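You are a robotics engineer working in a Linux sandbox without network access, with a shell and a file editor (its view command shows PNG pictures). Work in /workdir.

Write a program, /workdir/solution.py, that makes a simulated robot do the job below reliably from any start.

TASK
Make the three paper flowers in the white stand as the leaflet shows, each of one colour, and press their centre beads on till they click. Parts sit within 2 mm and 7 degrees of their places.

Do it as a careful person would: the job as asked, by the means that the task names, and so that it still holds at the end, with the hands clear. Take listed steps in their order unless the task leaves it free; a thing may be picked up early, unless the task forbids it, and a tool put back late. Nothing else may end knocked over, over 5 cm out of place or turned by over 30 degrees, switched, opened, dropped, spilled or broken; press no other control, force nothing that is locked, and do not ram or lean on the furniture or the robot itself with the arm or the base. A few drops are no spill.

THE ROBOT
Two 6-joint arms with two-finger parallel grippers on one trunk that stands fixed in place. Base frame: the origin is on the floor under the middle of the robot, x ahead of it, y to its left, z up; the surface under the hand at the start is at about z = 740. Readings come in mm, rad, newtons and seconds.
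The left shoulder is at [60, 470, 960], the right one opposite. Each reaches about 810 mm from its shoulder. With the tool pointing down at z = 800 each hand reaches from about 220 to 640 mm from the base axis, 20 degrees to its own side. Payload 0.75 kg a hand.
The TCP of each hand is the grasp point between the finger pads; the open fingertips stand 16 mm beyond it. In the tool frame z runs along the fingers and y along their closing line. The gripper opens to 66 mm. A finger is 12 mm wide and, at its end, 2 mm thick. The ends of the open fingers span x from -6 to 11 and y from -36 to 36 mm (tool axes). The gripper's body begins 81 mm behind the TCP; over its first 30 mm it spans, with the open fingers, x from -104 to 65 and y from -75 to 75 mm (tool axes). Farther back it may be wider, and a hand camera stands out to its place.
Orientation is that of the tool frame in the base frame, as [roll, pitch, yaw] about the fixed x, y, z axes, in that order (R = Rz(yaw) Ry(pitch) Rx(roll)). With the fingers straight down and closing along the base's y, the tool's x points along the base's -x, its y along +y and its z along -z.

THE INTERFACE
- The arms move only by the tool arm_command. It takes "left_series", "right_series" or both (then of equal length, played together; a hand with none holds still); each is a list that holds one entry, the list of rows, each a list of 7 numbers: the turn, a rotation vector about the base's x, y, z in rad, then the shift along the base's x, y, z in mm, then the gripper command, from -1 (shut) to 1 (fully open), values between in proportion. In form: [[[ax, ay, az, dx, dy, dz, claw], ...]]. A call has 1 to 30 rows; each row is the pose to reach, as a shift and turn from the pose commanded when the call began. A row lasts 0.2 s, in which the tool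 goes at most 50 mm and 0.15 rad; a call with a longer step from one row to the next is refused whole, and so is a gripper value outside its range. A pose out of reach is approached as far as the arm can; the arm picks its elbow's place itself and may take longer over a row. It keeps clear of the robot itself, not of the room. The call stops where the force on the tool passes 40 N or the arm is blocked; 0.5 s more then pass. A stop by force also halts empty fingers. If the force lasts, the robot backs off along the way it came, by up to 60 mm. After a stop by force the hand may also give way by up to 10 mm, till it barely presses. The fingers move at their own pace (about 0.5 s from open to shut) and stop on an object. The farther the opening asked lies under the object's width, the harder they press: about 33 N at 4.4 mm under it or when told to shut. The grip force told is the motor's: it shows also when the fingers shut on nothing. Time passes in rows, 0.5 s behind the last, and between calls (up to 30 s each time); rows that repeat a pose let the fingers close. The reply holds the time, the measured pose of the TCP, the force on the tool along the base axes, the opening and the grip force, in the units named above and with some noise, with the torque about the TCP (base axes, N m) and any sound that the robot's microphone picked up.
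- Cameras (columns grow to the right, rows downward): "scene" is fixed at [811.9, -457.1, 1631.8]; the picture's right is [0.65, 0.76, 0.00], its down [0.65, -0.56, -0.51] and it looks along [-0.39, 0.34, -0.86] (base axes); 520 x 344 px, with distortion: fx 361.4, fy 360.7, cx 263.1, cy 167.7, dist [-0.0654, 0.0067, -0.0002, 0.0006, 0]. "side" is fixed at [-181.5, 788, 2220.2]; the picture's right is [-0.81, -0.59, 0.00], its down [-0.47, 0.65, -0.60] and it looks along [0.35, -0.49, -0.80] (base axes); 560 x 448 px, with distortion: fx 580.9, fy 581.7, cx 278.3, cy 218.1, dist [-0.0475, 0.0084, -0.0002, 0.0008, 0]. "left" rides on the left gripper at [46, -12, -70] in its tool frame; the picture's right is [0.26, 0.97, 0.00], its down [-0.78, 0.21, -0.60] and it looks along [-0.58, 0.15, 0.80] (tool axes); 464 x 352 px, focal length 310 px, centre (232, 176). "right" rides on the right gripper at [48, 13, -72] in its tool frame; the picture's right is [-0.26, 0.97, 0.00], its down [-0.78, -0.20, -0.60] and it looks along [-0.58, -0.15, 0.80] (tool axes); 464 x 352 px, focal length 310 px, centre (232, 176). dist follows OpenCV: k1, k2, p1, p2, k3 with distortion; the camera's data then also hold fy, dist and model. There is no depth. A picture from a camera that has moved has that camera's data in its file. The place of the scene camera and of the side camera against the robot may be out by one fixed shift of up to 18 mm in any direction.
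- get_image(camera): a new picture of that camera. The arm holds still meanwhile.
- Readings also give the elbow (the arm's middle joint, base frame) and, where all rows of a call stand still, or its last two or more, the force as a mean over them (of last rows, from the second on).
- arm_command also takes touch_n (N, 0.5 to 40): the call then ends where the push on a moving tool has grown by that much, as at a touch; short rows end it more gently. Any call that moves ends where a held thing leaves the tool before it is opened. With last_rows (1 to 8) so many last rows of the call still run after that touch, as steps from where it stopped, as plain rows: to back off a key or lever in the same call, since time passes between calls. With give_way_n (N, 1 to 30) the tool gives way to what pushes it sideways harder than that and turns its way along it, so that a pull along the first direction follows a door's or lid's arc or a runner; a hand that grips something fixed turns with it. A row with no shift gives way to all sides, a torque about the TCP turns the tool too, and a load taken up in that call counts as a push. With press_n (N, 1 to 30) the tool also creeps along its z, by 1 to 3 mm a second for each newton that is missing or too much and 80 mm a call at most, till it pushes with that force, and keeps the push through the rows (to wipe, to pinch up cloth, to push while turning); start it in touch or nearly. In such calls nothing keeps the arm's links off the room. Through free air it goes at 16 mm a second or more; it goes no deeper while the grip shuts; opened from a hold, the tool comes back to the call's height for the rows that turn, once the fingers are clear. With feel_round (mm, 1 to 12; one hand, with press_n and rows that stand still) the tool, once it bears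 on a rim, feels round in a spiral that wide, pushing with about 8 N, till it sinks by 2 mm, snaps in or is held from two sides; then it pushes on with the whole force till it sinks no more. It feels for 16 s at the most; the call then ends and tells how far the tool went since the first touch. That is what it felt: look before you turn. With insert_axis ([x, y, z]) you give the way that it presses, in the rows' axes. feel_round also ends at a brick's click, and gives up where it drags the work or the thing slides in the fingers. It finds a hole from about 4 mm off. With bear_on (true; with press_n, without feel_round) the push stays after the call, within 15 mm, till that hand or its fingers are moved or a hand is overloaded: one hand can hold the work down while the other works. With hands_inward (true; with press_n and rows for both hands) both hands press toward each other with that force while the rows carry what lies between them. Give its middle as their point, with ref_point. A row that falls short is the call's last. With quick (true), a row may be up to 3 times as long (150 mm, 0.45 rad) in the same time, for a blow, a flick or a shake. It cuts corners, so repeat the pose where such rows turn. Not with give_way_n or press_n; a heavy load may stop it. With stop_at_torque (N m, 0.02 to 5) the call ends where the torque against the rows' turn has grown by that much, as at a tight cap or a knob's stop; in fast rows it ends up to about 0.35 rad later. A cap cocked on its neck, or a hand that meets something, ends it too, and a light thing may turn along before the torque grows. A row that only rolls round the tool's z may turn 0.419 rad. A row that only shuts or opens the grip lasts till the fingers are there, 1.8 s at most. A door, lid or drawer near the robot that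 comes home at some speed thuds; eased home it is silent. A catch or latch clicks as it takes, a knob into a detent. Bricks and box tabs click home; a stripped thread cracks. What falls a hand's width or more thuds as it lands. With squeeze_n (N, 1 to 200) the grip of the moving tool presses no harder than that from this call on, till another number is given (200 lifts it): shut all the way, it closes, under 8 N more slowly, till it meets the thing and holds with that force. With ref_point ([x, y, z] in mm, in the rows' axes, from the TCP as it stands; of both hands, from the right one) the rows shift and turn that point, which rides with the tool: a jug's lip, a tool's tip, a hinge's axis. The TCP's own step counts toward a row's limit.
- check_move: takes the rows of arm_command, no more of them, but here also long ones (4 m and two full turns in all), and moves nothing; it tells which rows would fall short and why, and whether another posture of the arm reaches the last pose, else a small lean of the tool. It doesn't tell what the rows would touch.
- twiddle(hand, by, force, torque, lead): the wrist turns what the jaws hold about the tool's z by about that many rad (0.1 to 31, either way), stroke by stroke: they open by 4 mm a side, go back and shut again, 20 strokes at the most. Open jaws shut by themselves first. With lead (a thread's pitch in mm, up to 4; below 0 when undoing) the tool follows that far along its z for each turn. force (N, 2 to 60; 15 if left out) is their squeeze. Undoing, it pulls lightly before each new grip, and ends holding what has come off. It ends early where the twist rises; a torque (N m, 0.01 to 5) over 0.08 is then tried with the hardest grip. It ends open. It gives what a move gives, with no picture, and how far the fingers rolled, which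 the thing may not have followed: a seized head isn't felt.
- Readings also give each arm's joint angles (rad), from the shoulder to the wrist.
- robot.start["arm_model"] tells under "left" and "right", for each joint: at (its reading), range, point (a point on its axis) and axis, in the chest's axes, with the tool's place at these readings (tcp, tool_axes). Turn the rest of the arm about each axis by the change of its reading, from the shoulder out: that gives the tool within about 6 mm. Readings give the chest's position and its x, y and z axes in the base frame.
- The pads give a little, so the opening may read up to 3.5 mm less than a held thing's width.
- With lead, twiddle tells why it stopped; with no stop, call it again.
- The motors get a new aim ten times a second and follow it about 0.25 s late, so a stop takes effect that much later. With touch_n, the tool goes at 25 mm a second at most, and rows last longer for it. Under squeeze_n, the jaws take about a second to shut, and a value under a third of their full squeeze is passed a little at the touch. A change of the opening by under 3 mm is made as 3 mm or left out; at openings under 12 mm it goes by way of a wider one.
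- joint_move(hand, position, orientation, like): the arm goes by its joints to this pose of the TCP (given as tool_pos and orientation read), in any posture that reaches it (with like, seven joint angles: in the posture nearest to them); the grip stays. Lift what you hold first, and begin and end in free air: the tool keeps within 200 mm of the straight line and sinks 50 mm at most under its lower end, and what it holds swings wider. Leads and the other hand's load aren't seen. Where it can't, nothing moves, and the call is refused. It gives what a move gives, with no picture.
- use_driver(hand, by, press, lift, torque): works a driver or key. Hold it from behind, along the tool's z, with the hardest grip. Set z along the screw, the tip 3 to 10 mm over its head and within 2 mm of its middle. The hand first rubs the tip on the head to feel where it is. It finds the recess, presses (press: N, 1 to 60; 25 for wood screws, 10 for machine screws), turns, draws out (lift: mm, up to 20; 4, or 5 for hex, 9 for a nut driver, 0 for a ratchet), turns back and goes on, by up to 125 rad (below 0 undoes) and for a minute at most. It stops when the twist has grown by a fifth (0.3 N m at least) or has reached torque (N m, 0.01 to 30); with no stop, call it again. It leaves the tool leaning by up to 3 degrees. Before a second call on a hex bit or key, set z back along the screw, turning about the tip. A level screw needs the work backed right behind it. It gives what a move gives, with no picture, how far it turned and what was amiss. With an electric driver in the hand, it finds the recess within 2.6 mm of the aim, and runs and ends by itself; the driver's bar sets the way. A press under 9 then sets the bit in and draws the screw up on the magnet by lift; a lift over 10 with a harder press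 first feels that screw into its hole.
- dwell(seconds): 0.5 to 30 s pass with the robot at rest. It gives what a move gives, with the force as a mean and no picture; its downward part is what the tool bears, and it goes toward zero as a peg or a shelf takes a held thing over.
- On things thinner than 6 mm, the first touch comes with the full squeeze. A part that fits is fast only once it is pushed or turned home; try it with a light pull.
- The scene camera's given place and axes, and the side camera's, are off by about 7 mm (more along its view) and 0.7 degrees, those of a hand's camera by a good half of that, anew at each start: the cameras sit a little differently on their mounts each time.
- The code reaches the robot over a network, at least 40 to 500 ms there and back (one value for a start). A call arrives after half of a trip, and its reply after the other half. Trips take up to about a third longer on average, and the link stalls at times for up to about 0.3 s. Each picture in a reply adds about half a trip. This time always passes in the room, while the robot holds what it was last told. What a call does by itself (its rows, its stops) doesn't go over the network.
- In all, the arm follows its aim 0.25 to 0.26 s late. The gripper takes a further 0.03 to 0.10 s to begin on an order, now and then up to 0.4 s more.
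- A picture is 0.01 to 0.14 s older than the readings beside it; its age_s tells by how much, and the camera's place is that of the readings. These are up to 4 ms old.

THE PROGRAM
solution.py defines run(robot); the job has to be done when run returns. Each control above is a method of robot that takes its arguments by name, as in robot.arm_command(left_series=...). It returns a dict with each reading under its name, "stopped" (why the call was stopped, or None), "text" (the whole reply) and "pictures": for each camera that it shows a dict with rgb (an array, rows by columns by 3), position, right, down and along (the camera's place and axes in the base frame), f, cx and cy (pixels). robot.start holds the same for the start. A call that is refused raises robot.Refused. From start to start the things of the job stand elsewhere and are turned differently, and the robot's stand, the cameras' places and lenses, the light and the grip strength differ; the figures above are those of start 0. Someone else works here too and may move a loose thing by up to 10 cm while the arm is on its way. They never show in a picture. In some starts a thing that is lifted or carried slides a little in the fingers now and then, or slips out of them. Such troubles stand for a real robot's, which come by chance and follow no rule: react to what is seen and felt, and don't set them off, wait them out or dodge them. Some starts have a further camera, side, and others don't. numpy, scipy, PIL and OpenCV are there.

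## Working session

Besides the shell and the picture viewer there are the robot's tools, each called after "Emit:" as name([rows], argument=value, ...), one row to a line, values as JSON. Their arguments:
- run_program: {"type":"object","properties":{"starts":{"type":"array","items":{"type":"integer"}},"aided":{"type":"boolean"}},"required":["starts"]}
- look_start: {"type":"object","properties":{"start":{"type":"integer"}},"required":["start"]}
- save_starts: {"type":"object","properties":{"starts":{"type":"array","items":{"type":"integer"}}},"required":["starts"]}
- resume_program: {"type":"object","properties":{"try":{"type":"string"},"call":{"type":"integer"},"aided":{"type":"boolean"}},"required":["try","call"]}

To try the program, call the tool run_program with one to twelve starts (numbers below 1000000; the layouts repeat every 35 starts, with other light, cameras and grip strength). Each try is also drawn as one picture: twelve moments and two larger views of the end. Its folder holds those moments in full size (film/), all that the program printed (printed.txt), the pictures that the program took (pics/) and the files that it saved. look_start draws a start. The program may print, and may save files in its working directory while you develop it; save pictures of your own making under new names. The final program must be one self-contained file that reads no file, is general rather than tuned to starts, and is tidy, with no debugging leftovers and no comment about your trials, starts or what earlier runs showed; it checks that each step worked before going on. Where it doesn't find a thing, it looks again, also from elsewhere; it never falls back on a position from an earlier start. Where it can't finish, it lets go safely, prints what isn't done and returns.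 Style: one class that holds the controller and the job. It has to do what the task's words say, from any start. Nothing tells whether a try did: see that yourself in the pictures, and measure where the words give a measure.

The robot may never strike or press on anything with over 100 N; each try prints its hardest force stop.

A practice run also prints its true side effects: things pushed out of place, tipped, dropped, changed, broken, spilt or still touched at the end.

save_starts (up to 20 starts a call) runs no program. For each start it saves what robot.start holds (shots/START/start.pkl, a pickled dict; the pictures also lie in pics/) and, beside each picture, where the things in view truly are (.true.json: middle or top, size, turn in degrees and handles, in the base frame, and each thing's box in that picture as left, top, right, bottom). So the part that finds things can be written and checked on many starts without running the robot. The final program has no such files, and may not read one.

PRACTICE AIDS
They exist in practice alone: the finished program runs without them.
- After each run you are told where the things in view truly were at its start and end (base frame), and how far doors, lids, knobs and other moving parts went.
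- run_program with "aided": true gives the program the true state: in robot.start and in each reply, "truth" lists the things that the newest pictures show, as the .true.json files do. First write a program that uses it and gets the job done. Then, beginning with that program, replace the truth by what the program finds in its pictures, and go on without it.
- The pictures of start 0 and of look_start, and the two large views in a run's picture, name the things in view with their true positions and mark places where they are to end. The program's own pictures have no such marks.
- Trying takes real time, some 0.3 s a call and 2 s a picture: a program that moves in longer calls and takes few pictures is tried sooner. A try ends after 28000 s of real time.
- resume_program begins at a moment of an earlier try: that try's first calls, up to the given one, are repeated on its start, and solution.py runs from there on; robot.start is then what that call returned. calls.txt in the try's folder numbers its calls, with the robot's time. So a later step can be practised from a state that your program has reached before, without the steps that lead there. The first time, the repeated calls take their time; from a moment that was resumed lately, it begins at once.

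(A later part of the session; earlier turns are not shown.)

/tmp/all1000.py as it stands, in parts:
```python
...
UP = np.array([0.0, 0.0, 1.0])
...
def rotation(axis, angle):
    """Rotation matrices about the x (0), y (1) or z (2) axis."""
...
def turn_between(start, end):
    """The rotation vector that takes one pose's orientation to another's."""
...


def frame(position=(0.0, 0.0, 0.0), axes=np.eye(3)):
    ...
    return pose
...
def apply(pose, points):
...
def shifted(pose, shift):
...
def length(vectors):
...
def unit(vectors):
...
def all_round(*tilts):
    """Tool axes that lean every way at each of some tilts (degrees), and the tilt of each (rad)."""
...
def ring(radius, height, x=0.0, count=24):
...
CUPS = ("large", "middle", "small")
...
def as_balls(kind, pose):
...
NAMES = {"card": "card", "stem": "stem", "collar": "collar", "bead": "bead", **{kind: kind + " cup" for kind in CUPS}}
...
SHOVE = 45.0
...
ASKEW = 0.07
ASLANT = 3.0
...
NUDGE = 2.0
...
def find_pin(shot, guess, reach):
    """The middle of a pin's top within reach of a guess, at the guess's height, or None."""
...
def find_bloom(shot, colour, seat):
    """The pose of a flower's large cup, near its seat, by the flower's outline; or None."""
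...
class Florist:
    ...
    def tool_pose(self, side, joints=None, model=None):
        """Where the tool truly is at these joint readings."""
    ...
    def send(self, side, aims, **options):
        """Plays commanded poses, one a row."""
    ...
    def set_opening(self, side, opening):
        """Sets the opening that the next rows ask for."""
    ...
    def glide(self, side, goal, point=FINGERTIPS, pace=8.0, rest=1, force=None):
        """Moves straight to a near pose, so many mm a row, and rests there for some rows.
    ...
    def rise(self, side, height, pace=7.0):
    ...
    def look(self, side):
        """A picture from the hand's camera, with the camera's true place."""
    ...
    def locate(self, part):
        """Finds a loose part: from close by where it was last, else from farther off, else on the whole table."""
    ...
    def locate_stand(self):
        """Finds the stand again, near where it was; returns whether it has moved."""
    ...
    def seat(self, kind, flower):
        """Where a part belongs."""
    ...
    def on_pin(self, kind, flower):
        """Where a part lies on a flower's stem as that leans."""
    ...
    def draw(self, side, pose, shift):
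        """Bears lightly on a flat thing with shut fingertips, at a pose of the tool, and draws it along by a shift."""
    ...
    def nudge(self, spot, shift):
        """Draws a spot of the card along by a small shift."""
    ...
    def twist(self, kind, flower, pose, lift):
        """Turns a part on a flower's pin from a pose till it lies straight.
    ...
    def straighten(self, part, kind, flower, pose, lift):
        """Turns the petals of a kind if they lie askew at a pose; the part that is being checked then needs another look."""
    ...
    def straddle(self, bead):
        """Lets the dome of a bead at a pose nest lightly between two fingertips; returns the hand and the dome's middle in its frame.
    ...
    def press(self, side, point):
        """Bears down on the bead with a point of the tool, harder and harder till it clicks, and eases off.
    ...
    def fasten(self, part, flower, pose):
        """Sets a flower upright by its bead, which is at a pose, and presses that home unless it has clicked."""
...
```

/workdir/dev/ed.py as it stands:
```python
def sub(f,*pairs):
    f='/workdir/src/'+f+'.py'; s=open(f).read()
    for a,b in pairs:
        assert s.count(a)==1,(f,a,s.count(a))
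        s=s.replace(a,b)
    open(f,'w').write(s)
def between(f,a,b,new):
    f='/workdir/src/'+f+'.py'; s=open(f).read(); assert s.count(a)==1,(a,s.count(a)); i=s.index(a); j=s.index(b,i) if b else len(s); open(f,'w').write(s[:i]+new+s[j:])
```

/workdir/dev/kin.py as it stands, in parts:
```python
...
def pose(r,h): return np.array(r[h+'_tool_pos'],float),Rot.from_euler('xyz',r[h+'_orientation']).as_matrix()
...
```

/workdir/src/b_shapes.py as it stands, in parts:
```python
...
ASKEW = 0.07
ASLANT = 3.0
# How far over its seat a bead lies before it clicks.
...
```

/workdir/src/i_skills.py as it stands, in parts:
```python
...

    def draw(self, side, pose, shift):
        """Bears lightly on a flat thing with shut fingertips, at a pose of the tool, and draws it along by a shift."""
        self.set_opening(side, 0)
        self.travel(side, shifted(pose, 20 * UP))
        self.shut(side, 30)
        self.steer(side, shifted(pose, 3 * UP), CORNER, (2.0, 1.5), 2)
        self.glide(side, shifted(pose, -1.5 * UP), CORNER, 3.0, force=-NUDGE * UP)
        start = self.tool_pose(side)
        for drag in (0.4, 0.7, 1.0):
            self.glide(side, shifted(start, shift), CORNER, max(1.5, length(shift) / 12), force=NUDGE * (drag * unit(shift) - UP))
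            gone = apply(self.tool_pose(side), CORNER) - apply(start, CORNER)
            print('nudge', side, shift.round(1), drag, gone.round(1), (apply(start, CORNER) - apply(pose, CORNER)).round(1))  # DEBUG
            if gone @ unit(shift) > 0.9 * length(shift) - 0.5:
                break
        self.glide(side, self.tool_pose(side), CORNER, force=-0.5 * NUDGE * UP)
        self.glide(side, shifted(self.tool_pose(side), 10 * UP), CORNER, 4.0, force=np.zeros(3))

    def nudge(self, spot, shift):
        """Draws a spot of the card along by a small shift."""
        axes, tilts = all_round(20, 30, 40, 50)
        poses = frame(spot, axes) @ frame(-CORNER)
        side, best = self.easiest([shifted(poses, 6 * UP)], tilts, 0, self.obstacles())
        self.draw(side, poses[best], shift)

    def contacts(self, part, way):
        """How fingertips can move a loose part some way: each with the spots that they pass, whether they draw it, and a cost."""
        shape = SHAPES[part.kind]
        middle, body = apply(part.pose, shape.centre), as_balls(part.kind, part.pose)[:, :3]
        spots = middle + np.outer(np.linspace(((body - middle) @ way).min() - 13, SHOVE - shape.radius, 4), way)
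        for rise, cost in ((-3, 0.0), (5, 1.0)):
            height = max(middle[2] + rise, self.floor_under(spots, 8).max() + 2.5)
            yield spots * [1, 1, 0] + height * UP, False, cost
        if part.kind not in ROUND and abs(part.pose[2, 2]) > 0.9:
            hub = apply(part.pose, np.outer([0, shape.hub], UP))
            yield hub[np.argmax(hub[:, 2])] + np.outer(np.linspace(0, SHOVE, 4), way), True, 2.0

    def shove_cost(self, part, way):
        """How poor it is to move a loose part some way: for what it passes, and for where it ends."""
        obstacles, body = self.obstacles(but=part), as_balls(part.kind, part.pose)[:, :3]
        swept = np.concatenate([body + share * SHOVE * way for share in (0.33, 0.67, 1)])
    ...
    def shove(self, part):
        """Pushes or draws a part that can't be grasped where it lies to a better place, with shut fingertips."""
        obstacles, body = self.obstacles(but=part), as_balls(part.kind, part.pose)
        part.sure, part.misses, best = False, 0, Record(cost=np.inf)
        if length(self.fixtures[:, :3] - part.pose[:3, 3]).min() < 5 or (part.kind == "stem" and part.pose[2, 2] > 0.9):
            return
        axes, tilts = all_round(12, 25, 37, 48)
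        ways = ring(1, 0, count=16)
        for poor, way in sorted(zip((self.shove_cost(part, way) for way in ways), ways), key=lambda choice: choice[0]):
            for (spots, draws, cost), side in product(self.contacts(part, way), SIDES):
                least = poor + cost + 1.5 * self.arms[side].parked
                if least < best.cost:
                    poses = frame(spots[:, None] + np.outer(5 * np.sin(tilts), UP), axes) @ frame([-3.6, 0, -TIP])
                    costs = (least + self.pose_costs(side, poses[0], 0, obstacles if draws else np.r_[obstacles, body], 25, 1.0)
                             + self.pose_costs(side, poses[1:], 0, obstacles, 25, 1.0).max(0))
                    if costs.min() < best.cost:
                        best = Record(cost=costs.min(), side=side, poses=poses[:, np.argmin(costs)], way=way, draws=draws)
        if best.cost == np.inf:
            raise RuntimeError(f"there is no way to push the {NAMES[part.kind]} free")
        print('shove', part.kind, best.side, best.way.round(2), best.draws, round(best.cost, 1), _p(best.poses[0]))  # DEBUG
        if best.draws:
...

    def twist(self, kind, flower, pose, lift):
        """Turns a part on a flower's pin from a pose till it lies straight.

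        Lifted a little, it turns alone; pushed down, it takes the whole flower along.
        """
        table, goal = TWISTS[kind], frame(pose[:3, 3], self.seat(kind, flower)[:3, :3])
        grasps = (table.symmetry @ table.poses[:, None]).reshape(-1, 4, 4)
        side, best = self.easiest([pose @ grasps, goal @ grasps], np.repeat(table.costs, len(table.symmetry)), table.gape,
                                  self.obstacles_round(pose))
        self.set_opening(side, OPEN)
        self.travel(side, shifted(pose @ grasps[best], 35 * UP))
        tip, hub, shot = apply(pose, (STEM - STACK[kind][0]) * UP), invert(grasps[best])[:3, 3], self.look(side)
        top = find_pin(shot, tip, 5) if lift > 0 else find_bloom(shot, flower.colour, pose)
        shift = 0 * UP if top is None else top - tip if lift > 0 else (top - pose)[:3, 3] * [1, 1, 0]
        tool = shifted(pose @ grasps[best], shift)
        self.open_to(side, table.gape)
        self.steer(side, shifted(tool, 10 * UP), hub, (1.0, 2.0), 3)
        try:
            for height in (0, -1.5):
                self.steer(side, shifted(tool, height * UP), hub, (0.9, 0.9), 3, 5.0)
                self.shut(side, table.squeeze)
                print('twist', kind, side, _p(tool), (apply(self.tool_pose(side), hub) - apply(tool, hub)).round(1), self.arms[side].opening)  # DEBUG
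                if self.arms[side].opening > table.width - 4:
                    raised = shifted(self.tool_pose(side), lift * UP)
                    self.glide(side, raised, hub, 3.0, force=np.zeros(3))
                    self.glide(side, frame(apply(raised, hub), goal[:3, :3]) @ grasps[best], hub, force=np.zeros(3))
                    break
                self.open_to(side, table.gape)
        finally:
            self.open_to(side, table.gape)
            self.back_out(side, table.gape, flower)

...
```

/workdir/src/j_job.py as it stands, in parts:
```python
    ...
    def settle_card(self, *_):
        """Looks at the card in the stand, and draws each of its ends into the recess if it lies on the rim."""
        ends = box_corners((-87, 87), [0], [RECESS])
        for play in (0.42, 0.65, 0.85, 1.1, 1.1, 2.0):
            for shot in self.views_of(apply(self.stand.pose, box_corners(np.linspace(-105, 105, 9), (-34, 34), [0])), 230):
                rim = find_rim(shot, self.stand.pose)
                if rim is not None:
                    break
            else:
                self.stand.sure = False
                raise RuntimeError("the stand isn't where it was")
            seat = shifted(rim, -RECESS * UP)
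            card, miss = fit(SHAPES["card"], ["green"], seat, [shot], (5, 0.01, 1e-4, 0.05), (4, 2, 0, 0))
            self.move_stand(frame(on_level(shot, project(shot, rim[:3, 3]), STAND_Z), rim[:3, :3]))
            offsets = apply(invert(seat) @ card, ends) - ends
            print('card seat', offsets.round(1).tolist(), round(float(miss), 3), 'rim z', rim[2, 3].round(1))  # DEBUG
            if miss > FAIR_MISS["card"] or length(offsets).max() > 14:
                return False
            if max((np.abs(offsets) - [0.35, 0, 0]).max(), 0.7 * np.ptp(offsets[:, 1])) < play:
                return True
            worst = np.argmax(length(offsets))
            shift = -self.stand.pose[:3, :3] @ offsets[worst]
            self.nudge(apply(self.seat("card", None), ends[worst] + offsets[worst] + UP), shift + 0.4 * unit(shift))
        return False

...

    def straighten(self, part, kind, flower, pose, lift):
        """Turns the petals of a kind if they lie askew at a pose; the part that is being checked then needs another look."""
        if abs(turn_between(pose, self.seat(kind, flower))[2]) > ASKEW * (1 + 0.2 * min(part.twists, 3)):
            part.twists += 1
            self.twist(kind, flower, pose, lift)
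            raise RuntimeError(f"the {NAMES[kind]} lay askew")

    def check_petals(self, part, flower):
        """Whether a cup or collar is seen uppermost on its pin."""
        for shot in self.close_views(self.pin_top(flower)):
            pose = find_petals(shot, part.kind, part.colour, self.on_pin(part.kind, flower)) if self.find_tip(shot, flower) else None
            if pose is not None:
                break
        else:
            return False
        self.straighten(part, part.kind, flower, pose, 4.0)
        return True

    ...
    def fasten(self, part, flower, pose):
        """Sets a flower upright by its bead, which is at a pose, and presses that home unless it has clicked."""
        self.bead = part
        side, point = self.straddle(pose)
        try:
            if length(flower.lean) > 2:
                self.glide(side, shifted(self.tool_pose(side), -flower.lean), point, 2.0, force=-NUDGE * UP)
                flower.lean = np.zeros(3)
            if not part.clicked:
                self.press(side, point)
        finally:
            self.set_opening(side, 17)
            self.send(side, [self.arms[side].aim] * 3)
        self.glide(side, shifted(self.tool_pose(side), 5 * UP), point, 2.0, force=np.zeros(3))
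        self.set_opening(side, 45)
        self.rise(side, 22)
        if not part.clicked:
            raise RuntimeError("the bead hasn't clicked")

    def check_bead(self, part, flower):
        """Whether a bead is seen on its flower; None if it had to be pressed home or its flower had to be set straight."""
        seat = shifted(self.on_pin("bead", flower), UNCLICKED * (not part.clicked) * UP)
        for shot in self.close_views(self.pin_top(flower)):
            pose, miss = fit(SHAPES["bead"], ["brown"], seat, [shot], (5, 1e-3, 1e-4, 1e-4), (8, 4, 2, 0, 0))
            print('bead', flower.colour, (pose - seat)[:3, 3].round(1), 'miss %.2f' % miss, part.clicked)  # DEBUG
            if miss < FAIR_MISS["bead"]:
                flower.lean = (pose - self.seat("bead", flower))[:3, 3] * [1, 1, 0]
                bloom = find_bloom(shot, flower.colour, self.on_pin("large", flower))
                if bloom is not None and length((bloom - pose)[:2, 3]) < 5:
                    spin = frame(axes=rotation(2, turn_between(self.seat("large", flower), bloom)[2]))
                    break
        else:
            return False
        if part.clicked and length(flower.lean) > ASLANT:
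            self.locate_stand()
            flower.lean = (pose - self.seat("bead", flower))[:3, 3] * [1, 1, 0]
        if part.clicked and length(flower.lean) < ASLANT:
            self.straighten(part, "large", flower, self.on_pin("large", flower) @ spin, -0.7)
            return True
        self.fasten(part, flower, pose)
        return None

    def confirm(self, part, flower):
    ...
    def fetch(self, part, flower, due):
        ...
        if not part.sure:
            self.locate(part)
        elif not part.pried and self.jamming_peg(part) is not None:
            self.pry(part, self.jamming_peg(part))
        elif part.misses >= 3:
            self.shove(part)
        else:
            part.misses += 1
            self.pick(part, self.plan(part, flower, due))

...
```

```bash
cd /workdir; python - <<'E'
exec(open('/workdir/dev/ed.py').read())
sub('b_shapes',('ASLANT = 3.0','ASLANT = 3.6'))
sub('i_skills',
('''    def draw(self, side, pose, shift):
        """Bears lightly on a flat thing with shut fingertips, at a pose of the tool, and draws it along by a shift."""
''','''    def draw(self, side, pose, shift, weight=NUDGE):
        """Bears on a flat thing with shut fingertips, at a pose of the tool, and draws it along by a shift."""
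'''),
('CORNER, 3.0, force=-NUDGE * UP)','CORNER, 3.0, force=-weight * UP)'),
('force=NUDGE * (drag * unit(shift) - UP))','force=weight * (drag * unit(shift) - UP))'),
('''    def nudge(self, spot, shift):
        """Draws a spot of the card along by a small shift."""''','''    def nudge(self, spot, shift, weight):
        """Draws a spot of the card along by a small shift, bearing on it with some weight."""'''),
('self.draw(side, poses[best], shift)','self.draw(side, poses[best], shift, weight)'),
('''            yield hub[np.argmax(hub[:, 2])] + np.outer(np.linspace(0, SHOVE, 4), way), True, 2.0
''','''            yield hub[np.argmax(hub[:, 2])] + np.outer(np.linspace(0, SHOVE, 4), way), True, 2.0
        if part.kind in ("collar", *CUPS) and part.pose[2, 2] > 0.9:
            petals = apply(part.pose, ring(0.62 * shape.radius, 2, count=6))
            yield petals[np.argmax(petals @ way)] + np.outer(np.linspace(0, SHOVE, 4), way), True, 3.5
'''),
('''        axes, tilts = all_round(12, 25, 37, 48)
        ways = ring(1, 0, count=16)
''','''        rolled = all_round(50)[0][:, None] @ rotation(2, [np.pi / 2, -np.pi / 2])
        axes, ways = np.r_[all_round(12, 25, 37, 43, 48)[0], rolled.reshape(-1, 3, 3)], ring(1, 0, count=16)
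        lifts = np.outer(np.abs(axes[:, 2, :2]) @ [5, 2], UP)
'''),
('frame(spots[:, None] + np.outer(5 * np.sin(tilts), UP), axes)','frame(spots[:, None] + lifts, axes)'),
('''    def twist(self, kind, flower, pose, lift):
        """Turns a part on a flower's pin from a pose till it lies straight.

        Lifted a little, it turns alone; pushed down, it takes the whole flower along.
        """
''','''    def twist(self, kind, flower, pose, move):
        """Moves a part on a flower's pin a little from a pose, and turns it till it lies straight.

        Lifted, it turns alone; pushed down, it takes the whole flower along.
        """
'''),
('''        top = find_pin(shot, tip, 5) if lift > 0 else find_bloom(shot, flower.colour, pose)
        shift = 0 * UP if top is None else top - tip if lift > 0 else (top - pose)[:3, 3] * [1, 1, 0]
''','''        top = find_pin(shot, tip, 5) if move[2] > 0 else find_bloom(shot, flower.colour, pose)
        shift = 0 * UP if top is None else top - tip if move[2] > 0 else (top - pose)[:3, 3] * [1, 1, 0]
'''),
('''                    raised = shifted(self.tool_pose(side), lift * UP)
                    self.glide(side, raised, hub, 3.0, force=np.zeros(3))
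                    self.glide(side, frame(apply(raised, hub), goal[:3, :3]) @ grasps[best], hub, force=np.zeros(3))
                    break
''','''                    moved = shifted(self.tool_pose(side), move)
                    self.glide(side, moved, hub, 3.0, force=np.zeros(3))
                    for _ in range(1 + (move[2] < 0)):
                        self.glide(side, frame(apply(moved, hub), goal[:3, :3]) @ grasps[best], hub, force=np.zeros(3))
                    break
'''))
sub('j_job',
('for play in (0.42, 0.65, 0.85, 1.1, 1.1, 2.0):','for play, firmness in zip((0.42, 0.65, 0.85, 1.1, 1.1, 2.0), (1, 1.5, 2, 2.5, 3, 3)):'),
('''            self.nudge(apply(self.seat("card", None), ends[worst] + offsets[worst] + UP), shift + 0.4 * unit(shift))
''','''            spot = apply(self.seat("card", None), ends[worst] + offsets[worst] + UP)
            self.nudge(spot, shift + 0.4 * unit(shift), firmness * NUDGE)
'''),
('''    def straighten(self, part, kind, flower, pose, lift):
        """Turns the petals of a kind if they lie askew at a pose; the part that is being checked then needs another look."""
        if abs(turn_between(pose, self.seat(kind, flower))[2]) > ASKEW * (1 + 0.2 * min(part.twists, 3)):
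            part.twists += 1
            self.twist(kind, flower, pose, lift)
            raise RuntimeError(f"the {NAMES[kind]} lay askew")
''','''    def straighten(self, part, flower, pose):
        """Turns petals that lie askew at a pose; the part then needs another look.

        Once its bead is fast, the whole flower is taken by its large cup, and also set upright if it leans.
        """
        kind, leniency = "large" if part.kind == "bead" else part.kind, 1 + 0.1 * min(part.twists, 4)
        leans = part.kind == "bead" and length(flower.lean) > ASLANT * leniency
        if leans or abs(turn_between(pose, self.seat(kind, flower))[2]) > ASKEW * leniency:
            part.twists += 1
            self.twist(kind, flower, pose, -0.9 * leans * flower.lean - 0.7 * UP if part.kind == "bead" else 4 * UP)
            raise RuntimeError(f"the {flower.colour} flower leant" if leans else f"the {NAMES[kind]} lay askew")
'''),
('self.straighten(part, part.kind, flower, pose, 4.0)','self.straighten(part, flower, pose)'),
('''        """Sets a flower upright by its bead, which is at a pose, and presses that home unless it has clicked."""
        self.bead = part
        side, point = self.straddle(pose)
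        try:
            if length(flower.lean) > 2:
                self.glide(side, shifted(self.tool_pose(side), -flower.lean), point, 2.0, force=-NUDGE * UP)
                flower.lean = np.zeros(3)
            if not part.clicked:
                self.press(side, point)
        finally:
            self.set_opening(side, 17)
            self.send(side, [self.arms[side].aim] * 3)
''','''        """Presses a bead home, which is at a pose. Fingers that have slid down round it open before they rise."""
        self.bead = part
        side, point = self.straddle(pose)
        start = self.tool_pose(side)
        try:
            if length(flower.lean) > ASLANT:
                self.glide(side, shifted(start, -flower.lean), point, 2.0, force=-NUDGE * UP)
                flower.lean = np.zeros(3)
            self.press(side, point)
        finally:
            if apply(self.tool_pose(side), point)[2] < apply(start, point)[2] - 4:
                self.set_opening(side, 19)
                self.send(side, [self.arms[side].aim] * 3)
'''),
('''; None if it had to be pressed home or its flower had to be set straight."""''','''; None if it had to be pressed home first."""'''),
('''        if part.clicked and length(flower.lean) > ASLANT:
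            self.locate_stand()
            flower.lean = (pose - self.seat("bead", flower))[:3, 3] * [1, 1, 0]
        if part.clicked and length(flower.lean) < ASLANT:
            self.straighten(part, "large", flower, self.on_pin("large", flower) @ spin, -0.7)
            return True
        self.fasten(part, flower, pose)
        return None
''','''        if not part.clicked:
            self.fasten(part, flower, pose)
            return None
        if length(flower.lean) > ASLANT:
            self.locate_stand()
            flower.lean = (pose - self.seat("bead", flower))[:3, 3] * [1, 1, 0]
        self.straighten(part, flower, self.on_pin("large", flower) @ spin)
        return True
'''),
('''            self.locate(part)
        elif not part.pried''','''            self.locate(part)
        elif part.kind == "card" and part.misses and cdist(*(as_balls("card", pose)[:, :2] for pose in (
                part.pose, self.seat("card", None)))).min(1).max() < 6:
            part.pose, part.placed, part.sure, part.misses = self.seat("card", None), self.stand, False, 0
        elif not part.pried'''))
E
head -c 900 runs/037_start203/calls.txt; ls runs/037_start203 | head -20; ls runs/037_start203/pics | head -5; cat src/c1_vision.py
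```

```text
1 1.6 s joint_move
2 3.7 s joint_move
3 8.7 s arm_command
4 10.3 s arm_command
5 10.7 s get_image
6 13.3 s arm_command
7 13.7 s get_image
8 15.9 s arm_command
9 16.2 s get_image
10 19.6 s arm_command
11 20.0 s get_image
12 23.6 s arm_command
13 23.9 s get_image
14 27.9 s arm_command
15 28.3 s get_image
16 30.9 s arm_command
17 31.2 s get_image
18 33.8 s arm_command
19 34.1 s get_image
20 36.1 s arm_command
21 36.4 s get_image
22 38.8 s arm_command
23 39.1 s get_image
24 43.5 s arm_command
25 48.6 s arm_command
26 49.8 s arm_command
27 50.1 s get_image
28 52.1 s arm_command
29 52.4 s get_image
30 55.1 s arm_command
31 55.4 s get_image
32 58.2 s arm_command
33 58.6 s get_image
34 61.4 s arm_command
35 61.8 s get_image
36 64.8 s arm_command
37 65.1 s get_image
38 68.2 s arm_command
39 68.5 s get_image
40 71.7 s arm_command
41 72.1 s get_image
42 74.9 s arm_command
43 75.2 s get_image
44 77.base.pkl
calls.txt
film
film.png
log.pkl
marks.seq
pics
printed.txt
shots.seq
solution.py
trace.txt
000_left.json
000_left.png
000_right.json
000_right.png
000_scene.json

# ---------------------------------------------------------------- seeing

def blur(image, sigma):
    return cv2.GaussianBlur(np.asarray(image, np.float32), (0, 0), sigma)


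def grow(mask, pixels):
    """Widens a mask by so many pixels, or narrows it if that is below zero."""
    disc = cv2.getStructuringElement(cv2.MORPH_ELLIPSE, (2 * abs(pixels) + 1,) * 2)
    return (cv2.dilate if pixels > 0 else cv2.erode)(mask.astype(np.uint8), disc) > 0


def white_of(pictures):
    """The colour of the brightest neutral things in some pictures, where they aren't overexposed."""
    pixels = np.concatenate([cv2.blur(rgb.astype(np.float32), (5, 5))[~grow(rgb.max(2) > 250, 3)] for rgb in pictures])
    floor = pixels.min(1)
    return np.median(pixels[floor >= np.percentile(floor, 95)], 0)


def colour_mask(shot, colour):
    """Pixels of one hue, whatever their brightness."""
    if colour not in shot.masks:
        smooth = blur(shot.image, 0.8) + 0.015
        red, blue = np.log(smooth[..., 0] / smooth[..., 1]), np.log(smooth[..., 2] / smooth[..., 1])
        hue, least = np.radians(TINTS[colour][0]), TINTS[colour][1]
        strength = red * np.cos(hue) + blue * np.sin(hue)
        stray = np.abs(blue * np.cos(hue) - red * np.sin(hue))
        shot.masks[colour] = ((strength > least) & (stray < 0.04 + 0.24 * strength)
                              & (smooth.max(2) > 0.08) & shot.clear)
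    return shot.masks[colour]


def blobs(mask, least):
    """The mask's connected patches, each as an array of (column, row)."""
    count, labels = cv2.connectedComponents(grow(grow(mask, 1), -1).astype(np.uint8))
    sizes = np.bincount(labels.ravel(), minlength=count)
    return [np.argwhere(labels == k)[:, ::-1].astype(float) for k in range(1, count) if sizes[k] >= least]


def project(shot, points):
    local = apply(invert(shot.pose), points)
    return local[..., :2] / np.maximum(local[..., 2:], 5.0) * shot.focal + shot.centre


def rays(shot, pixels):
    flat = (np.asarray(pixels, float) - shot.centre) / shot.focal
    return np.concatenate([flat, np.ones_like(flat[..., :1])], -1) @ shot.pose[:3, :3].T


def on_level(shot, pixels, height):
    """Where the pixels' rays meet a level plane."""
    eye, ways = shot.pose[:3, 3], rays(shot, pixels)
    return eye + ways * ((height - eye[2]) / np.minimum(ways[..., 2], -0.05))[..., None]


def scale_at(shot, point):
    """Pixels a millimetre at a point."""
    return shot.focal / max(apply(invert(shot.pose), point)[2], 5.0)


def window(shot, points, margin):
    """The part of the picture round some points, as left, top, right, bottom."""
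    pixels, size = project(shot, points), shot.image.shape[1::-1]
    low = np.clip(pixels.min(0) - margin, 0, size).astype(int)
    return (*low, *np.clip(pixels.max(0) + margin + 1, 0, size).astype(int))


def crop(image, box):
    return image[box[1]:box[3], box[0]:box[2]]


def render(shot, shape, pose, box, sigma=1.0):
    """How much of each pixel in the box the shape covers."""
    size, fine = (box[2] - box[0], box[3] - box[1]), 3
    pixels = ((project(shot, apply(pose, shape.points)) - box[:2] + 0.5) * fine - 0.5) * 16
    pieces = np.split(np.round(pixels).astype(np.int32), shape.cuts)
    canvas = np.zeros((size[1] * fine, size[0] * fine), np.uint8)
    for piece in pieces[:shape.solids]:
        cv2.fillConvexPoly(canvas, cv2.convexHull(piece), 255, 8, 4)
    for piece in pieces[shape.solids:shape.solids + shape.sheets]:
        cv2.fillPoly(canvas, [piece], 255, 8, 4)
    rims = pieces[shape.solids + shape.sheets:]
    for pair in zip(rims[::2], rims[1::2]):
        area, common = cv2.intersectConvexConvex(*(cv2.convexHull(rim.astype(np.float32)) for rim in pair))
        if area > 0:
            cv2.fillConvexPoly(canvas, np.round(common).astype(np.int32), 0, 8, 4)
    return blur(cv2.resize(canvas, size, interpolation=cv2.INTER_AREA), sigma) / 255


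def unmix(image, model, clear):
    """Each pixel's share of the thing's colour against the colour beside it, and how sure that is."""
    def local_colour(where):
        weight = (where & clear).astype(np.float32)
        return blur(image * weight[..., None], 2.5) / (blur(weight, 2.5)[..., None] + 1e-6), blur(weight, 2.5) > 0.01

    (inner, has_inner), (outer, has_outer) = local_colour(model > 0.88), local_colour(model < 0.06)
    ii, io, oo = (inner * inner).sum(2), (inner * outer).sum(2), (outer * outer).sum(2)
    pi, po = (image * inner).sum(2), (image * outer).sum(2)
    slack = 2e-3 * ii * oo / (ii + oo + 1e-6) + 1e-5
    ii, io, oo, pi, po = ii + slack, io + slack, oo + slack, pi + slack, po + slack
    own, other = np.maximum(pi * oo - po * io, 0), np.maximum(po * ii - pi * io, 0)
    contrast = (ii * oo - io * io) / np.maximum(ii, oo)
    return own / (own + other + 1e-12), contrast / (contrast + 0.03 ** 2) * (has_inner & has_outer & clear)


def fit(shape, colours, pose, shots, trust=(30.0, 30.0, 0.6, 1.0), stages=(3.0, 1.5, 0, 0)):
    """Moves a shape till its outline matches the pictures.

    A stage above zero matches the colour masks blurred by so many pixels, a zero the fine edges.
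    Trust is the expected error of the given pose: place and height (mm), tilt and spin (rad).
    Returns the pose and the share of the outline's area that still disagrees.
    """
    first, miss = pose, 9.0
    stiffness = np.diag(1 / np.repeat(trust, (2, 1, 2, 1)) ** 2)

    def moved(start, step):
        axes = start[:3, :3] @ turn(step[3:])
        return frame(apply(start, shape.centre) + step[:3] - axes @ shape.centre, axes)

    for stage in stages:
        sigma, views = max(stage, 1.0), []
        for shot in shots:
            box = window(shot, apply(pose, shape.points), 6 + 3 * stage)
            if min(box[2] - box[0], box[3] - box[1]) < 10:
                continue
            clear = crop(shot.clear, box)
            mask = crop(np.any([colour_mask(shot, colour) for colour in colours], 0), box)
            if stage:
                seen, weight = blur(mask, sigma) / (blur(clear, sigma) + 1e-6), clear.astype(np.float32)
            else:
                seen, weight = unmix(crop(shot.image, box), render(shot, shape, pose, box), clear)
            views.append((shot, box, seen, weight, mask))
        if not views:
            return pose, 9.0
        pixel = sigma / scale_at(views[0][0], apply(pose, shape.centre))
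        probes = np.diag([0.6 * pixel] * 3 + [2.5 * pixel / shape.size] * 3)
        for _ in range(4 if stage else 2):
            gone = np.r_[apply(pose, shape.centre) - apply(first, shape.centre),
                         first[:3, :3].T @ turn_between(first, pose)]
            normal, pull = stiffness.copy(), -stiffness @ gone
            for shot, box, seen, weight, _ in views:
                error = seen - render(shot, shape, pose, box, sigma)
                slopes = np.array([(render(shot, shape, moved(pose, probe), box, sigma)
                                    - render(shot, shape, moved(pose, -probe), box, sigma)).ravel() / (2 * probe.sum())
                                   for probe in probes])
                weighted = slopes * (4 * sigma * weight / (1 + (error / 0.4) ** 2)).ravel()
                normal += weighted @ slopes.T
                pull += weighted @ error.ravel()
            step = np.linalg.solve(normal, pull)
            step /= max(1.0, length(step[3:]) / 0.3)
            pose = moved(pose, step)
            if (np.abs(step) < 0.3 * probes.diagonal()).all():
                break
    wrong = total = 0.0
    for shot, box, _, _, mask in views:
        model, clear = render(shot, shape, pose, box), crop(shot.clear, box)
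        near = grow(model > 0.5, 4) & clear
        wrong += np.clip(np.abs(blur(mask, 1.0) - model) * 2 - 0.5, 0, 1)[near].sum()
        total += model[clear].sum()
    return pose, wrong / total if total > 20 else 9.0


def refit(kind, colour, pose, shots, reach=3.0):
    """Fits a part near its known pose; it keeps its height and tilt unless the pictures clearly tell otherwise."""
    shape, spin = SHAPES[kind], 1e-4 if kind in ROUND else 0.2
    free, free_miss = fit(shape, [colour], pose, shots, (reach, 3, 0.15, spin), (reach + 1, 2, 0, 0))
    start = frame([*apply(free, shape.centre)[:2], apply(pose, shape.centre)[2]], pose[:3, :3]) @ frame(-shape.centre)
    start = start @ frame(axes=rotation(2, (pose[:3, :3].T @ turn_between(pose, free))[2]))
    kept, kept_miss = fit(shape, [colour], start, shots, (2, 1e-3, 1e-4, spin), (1.5, 0, 0))
    changed = abs((apply(free, shape.centre) - apply(kept, shape.centre))[2]) > 2.5 or free[:3, 2] @ pose[:3, 2] < 0.996
    return (free, free_miss) if changed and free_miss < kept_miss - 0.01 else (kept, kept_miss)


def petal_guesses(shot, colour):
    """Flat-lying cups or collars that could explain the patches of one colour."""
    guesses = []
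    for pixels in blobs(colour_mask(shot, colour), 60):
        spots = on_level(shot, pixels, BOARD_Z + 6)
        middle = spots.mean(0)
        offsets = (spots - middle)[:, :2]
        radii = length(offsets)
        reach = np.percentile(radii, 97) * 1.03
        if not 10 < reach < 38:
            continue
        outer = radii > 0.75 * reach
        spin = np.angle((radii[outer] ** 4 * np.exp(6j * heading(offsets[outer]))).sum()) / 6
        kinds = ["collar"] if colour == "green" else sorted(CUPS, key=lambda k: abs(np.log(SHAPES[k].radius / reach)))
        guesses.append((kinds[0], frame(middle - 6 * UP, rotation(2, spin))))
    return guesses


def sample(image, pixels, outside=0):
    """The image's values at the pixels."""
    columns, rows = np.moveaxis(np.round(np.clip(pixels, -9, 9999)).astype(int), -1, 0)
    inside = (columns >= 0) & (columns < image.shape[1]) & (rows >= 0) & (rows < image.shape[0])
    values = image[np.where(inside, rows, 0), np.where(inside, columns, 0)]
    values[~inside] = outside
    return values


def shown(shot, shape, pose):
    """The share of a shape that is in the picture and not behind a finger."""
    return sample(shot.clear, project(shot, apply(pose, shape.points))).mean()


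def without(shot, *bodies):
    """The same picture with the convex hulls of some sets of points left out."""
    hidden = np.zeros(shot.clear.shape, np.uint8)
    for points in bodies:
        if apply(invert(shot.pose), points)[:, 2].max() > 5:
            cv2.fillConvexPoly(hidden, cv2.convexHull(np.round(project(shot, points)).astype(np.int32)), 1)
    clear = shot.clear & (hidden == 0)
    return Record(**{**vars(shot), "clear": clear, "masks": {name: mask & clear for name, mask in shot.masks.items()}})


def without_moss(shot, card):
    """The same picture, in which the yellower green of the card, given by its corners, doesn't count as green."""
    smooth, green, beside = blur(shot.image, 1.2) + 0.015, colour_mask(shot, "green"), without(shot, card).clear
    hue = np.degrees(heading(np.log(smooth[..., ::2] / smooth[..., 1:2])))
    moss = np.percentile(np.r_[hue[green & ~beside], [-118] * 50], 60)
    return Record(**{**vars(shot), "masks": {"green": green & (beside | (hue < moss - 5.5))}})
```

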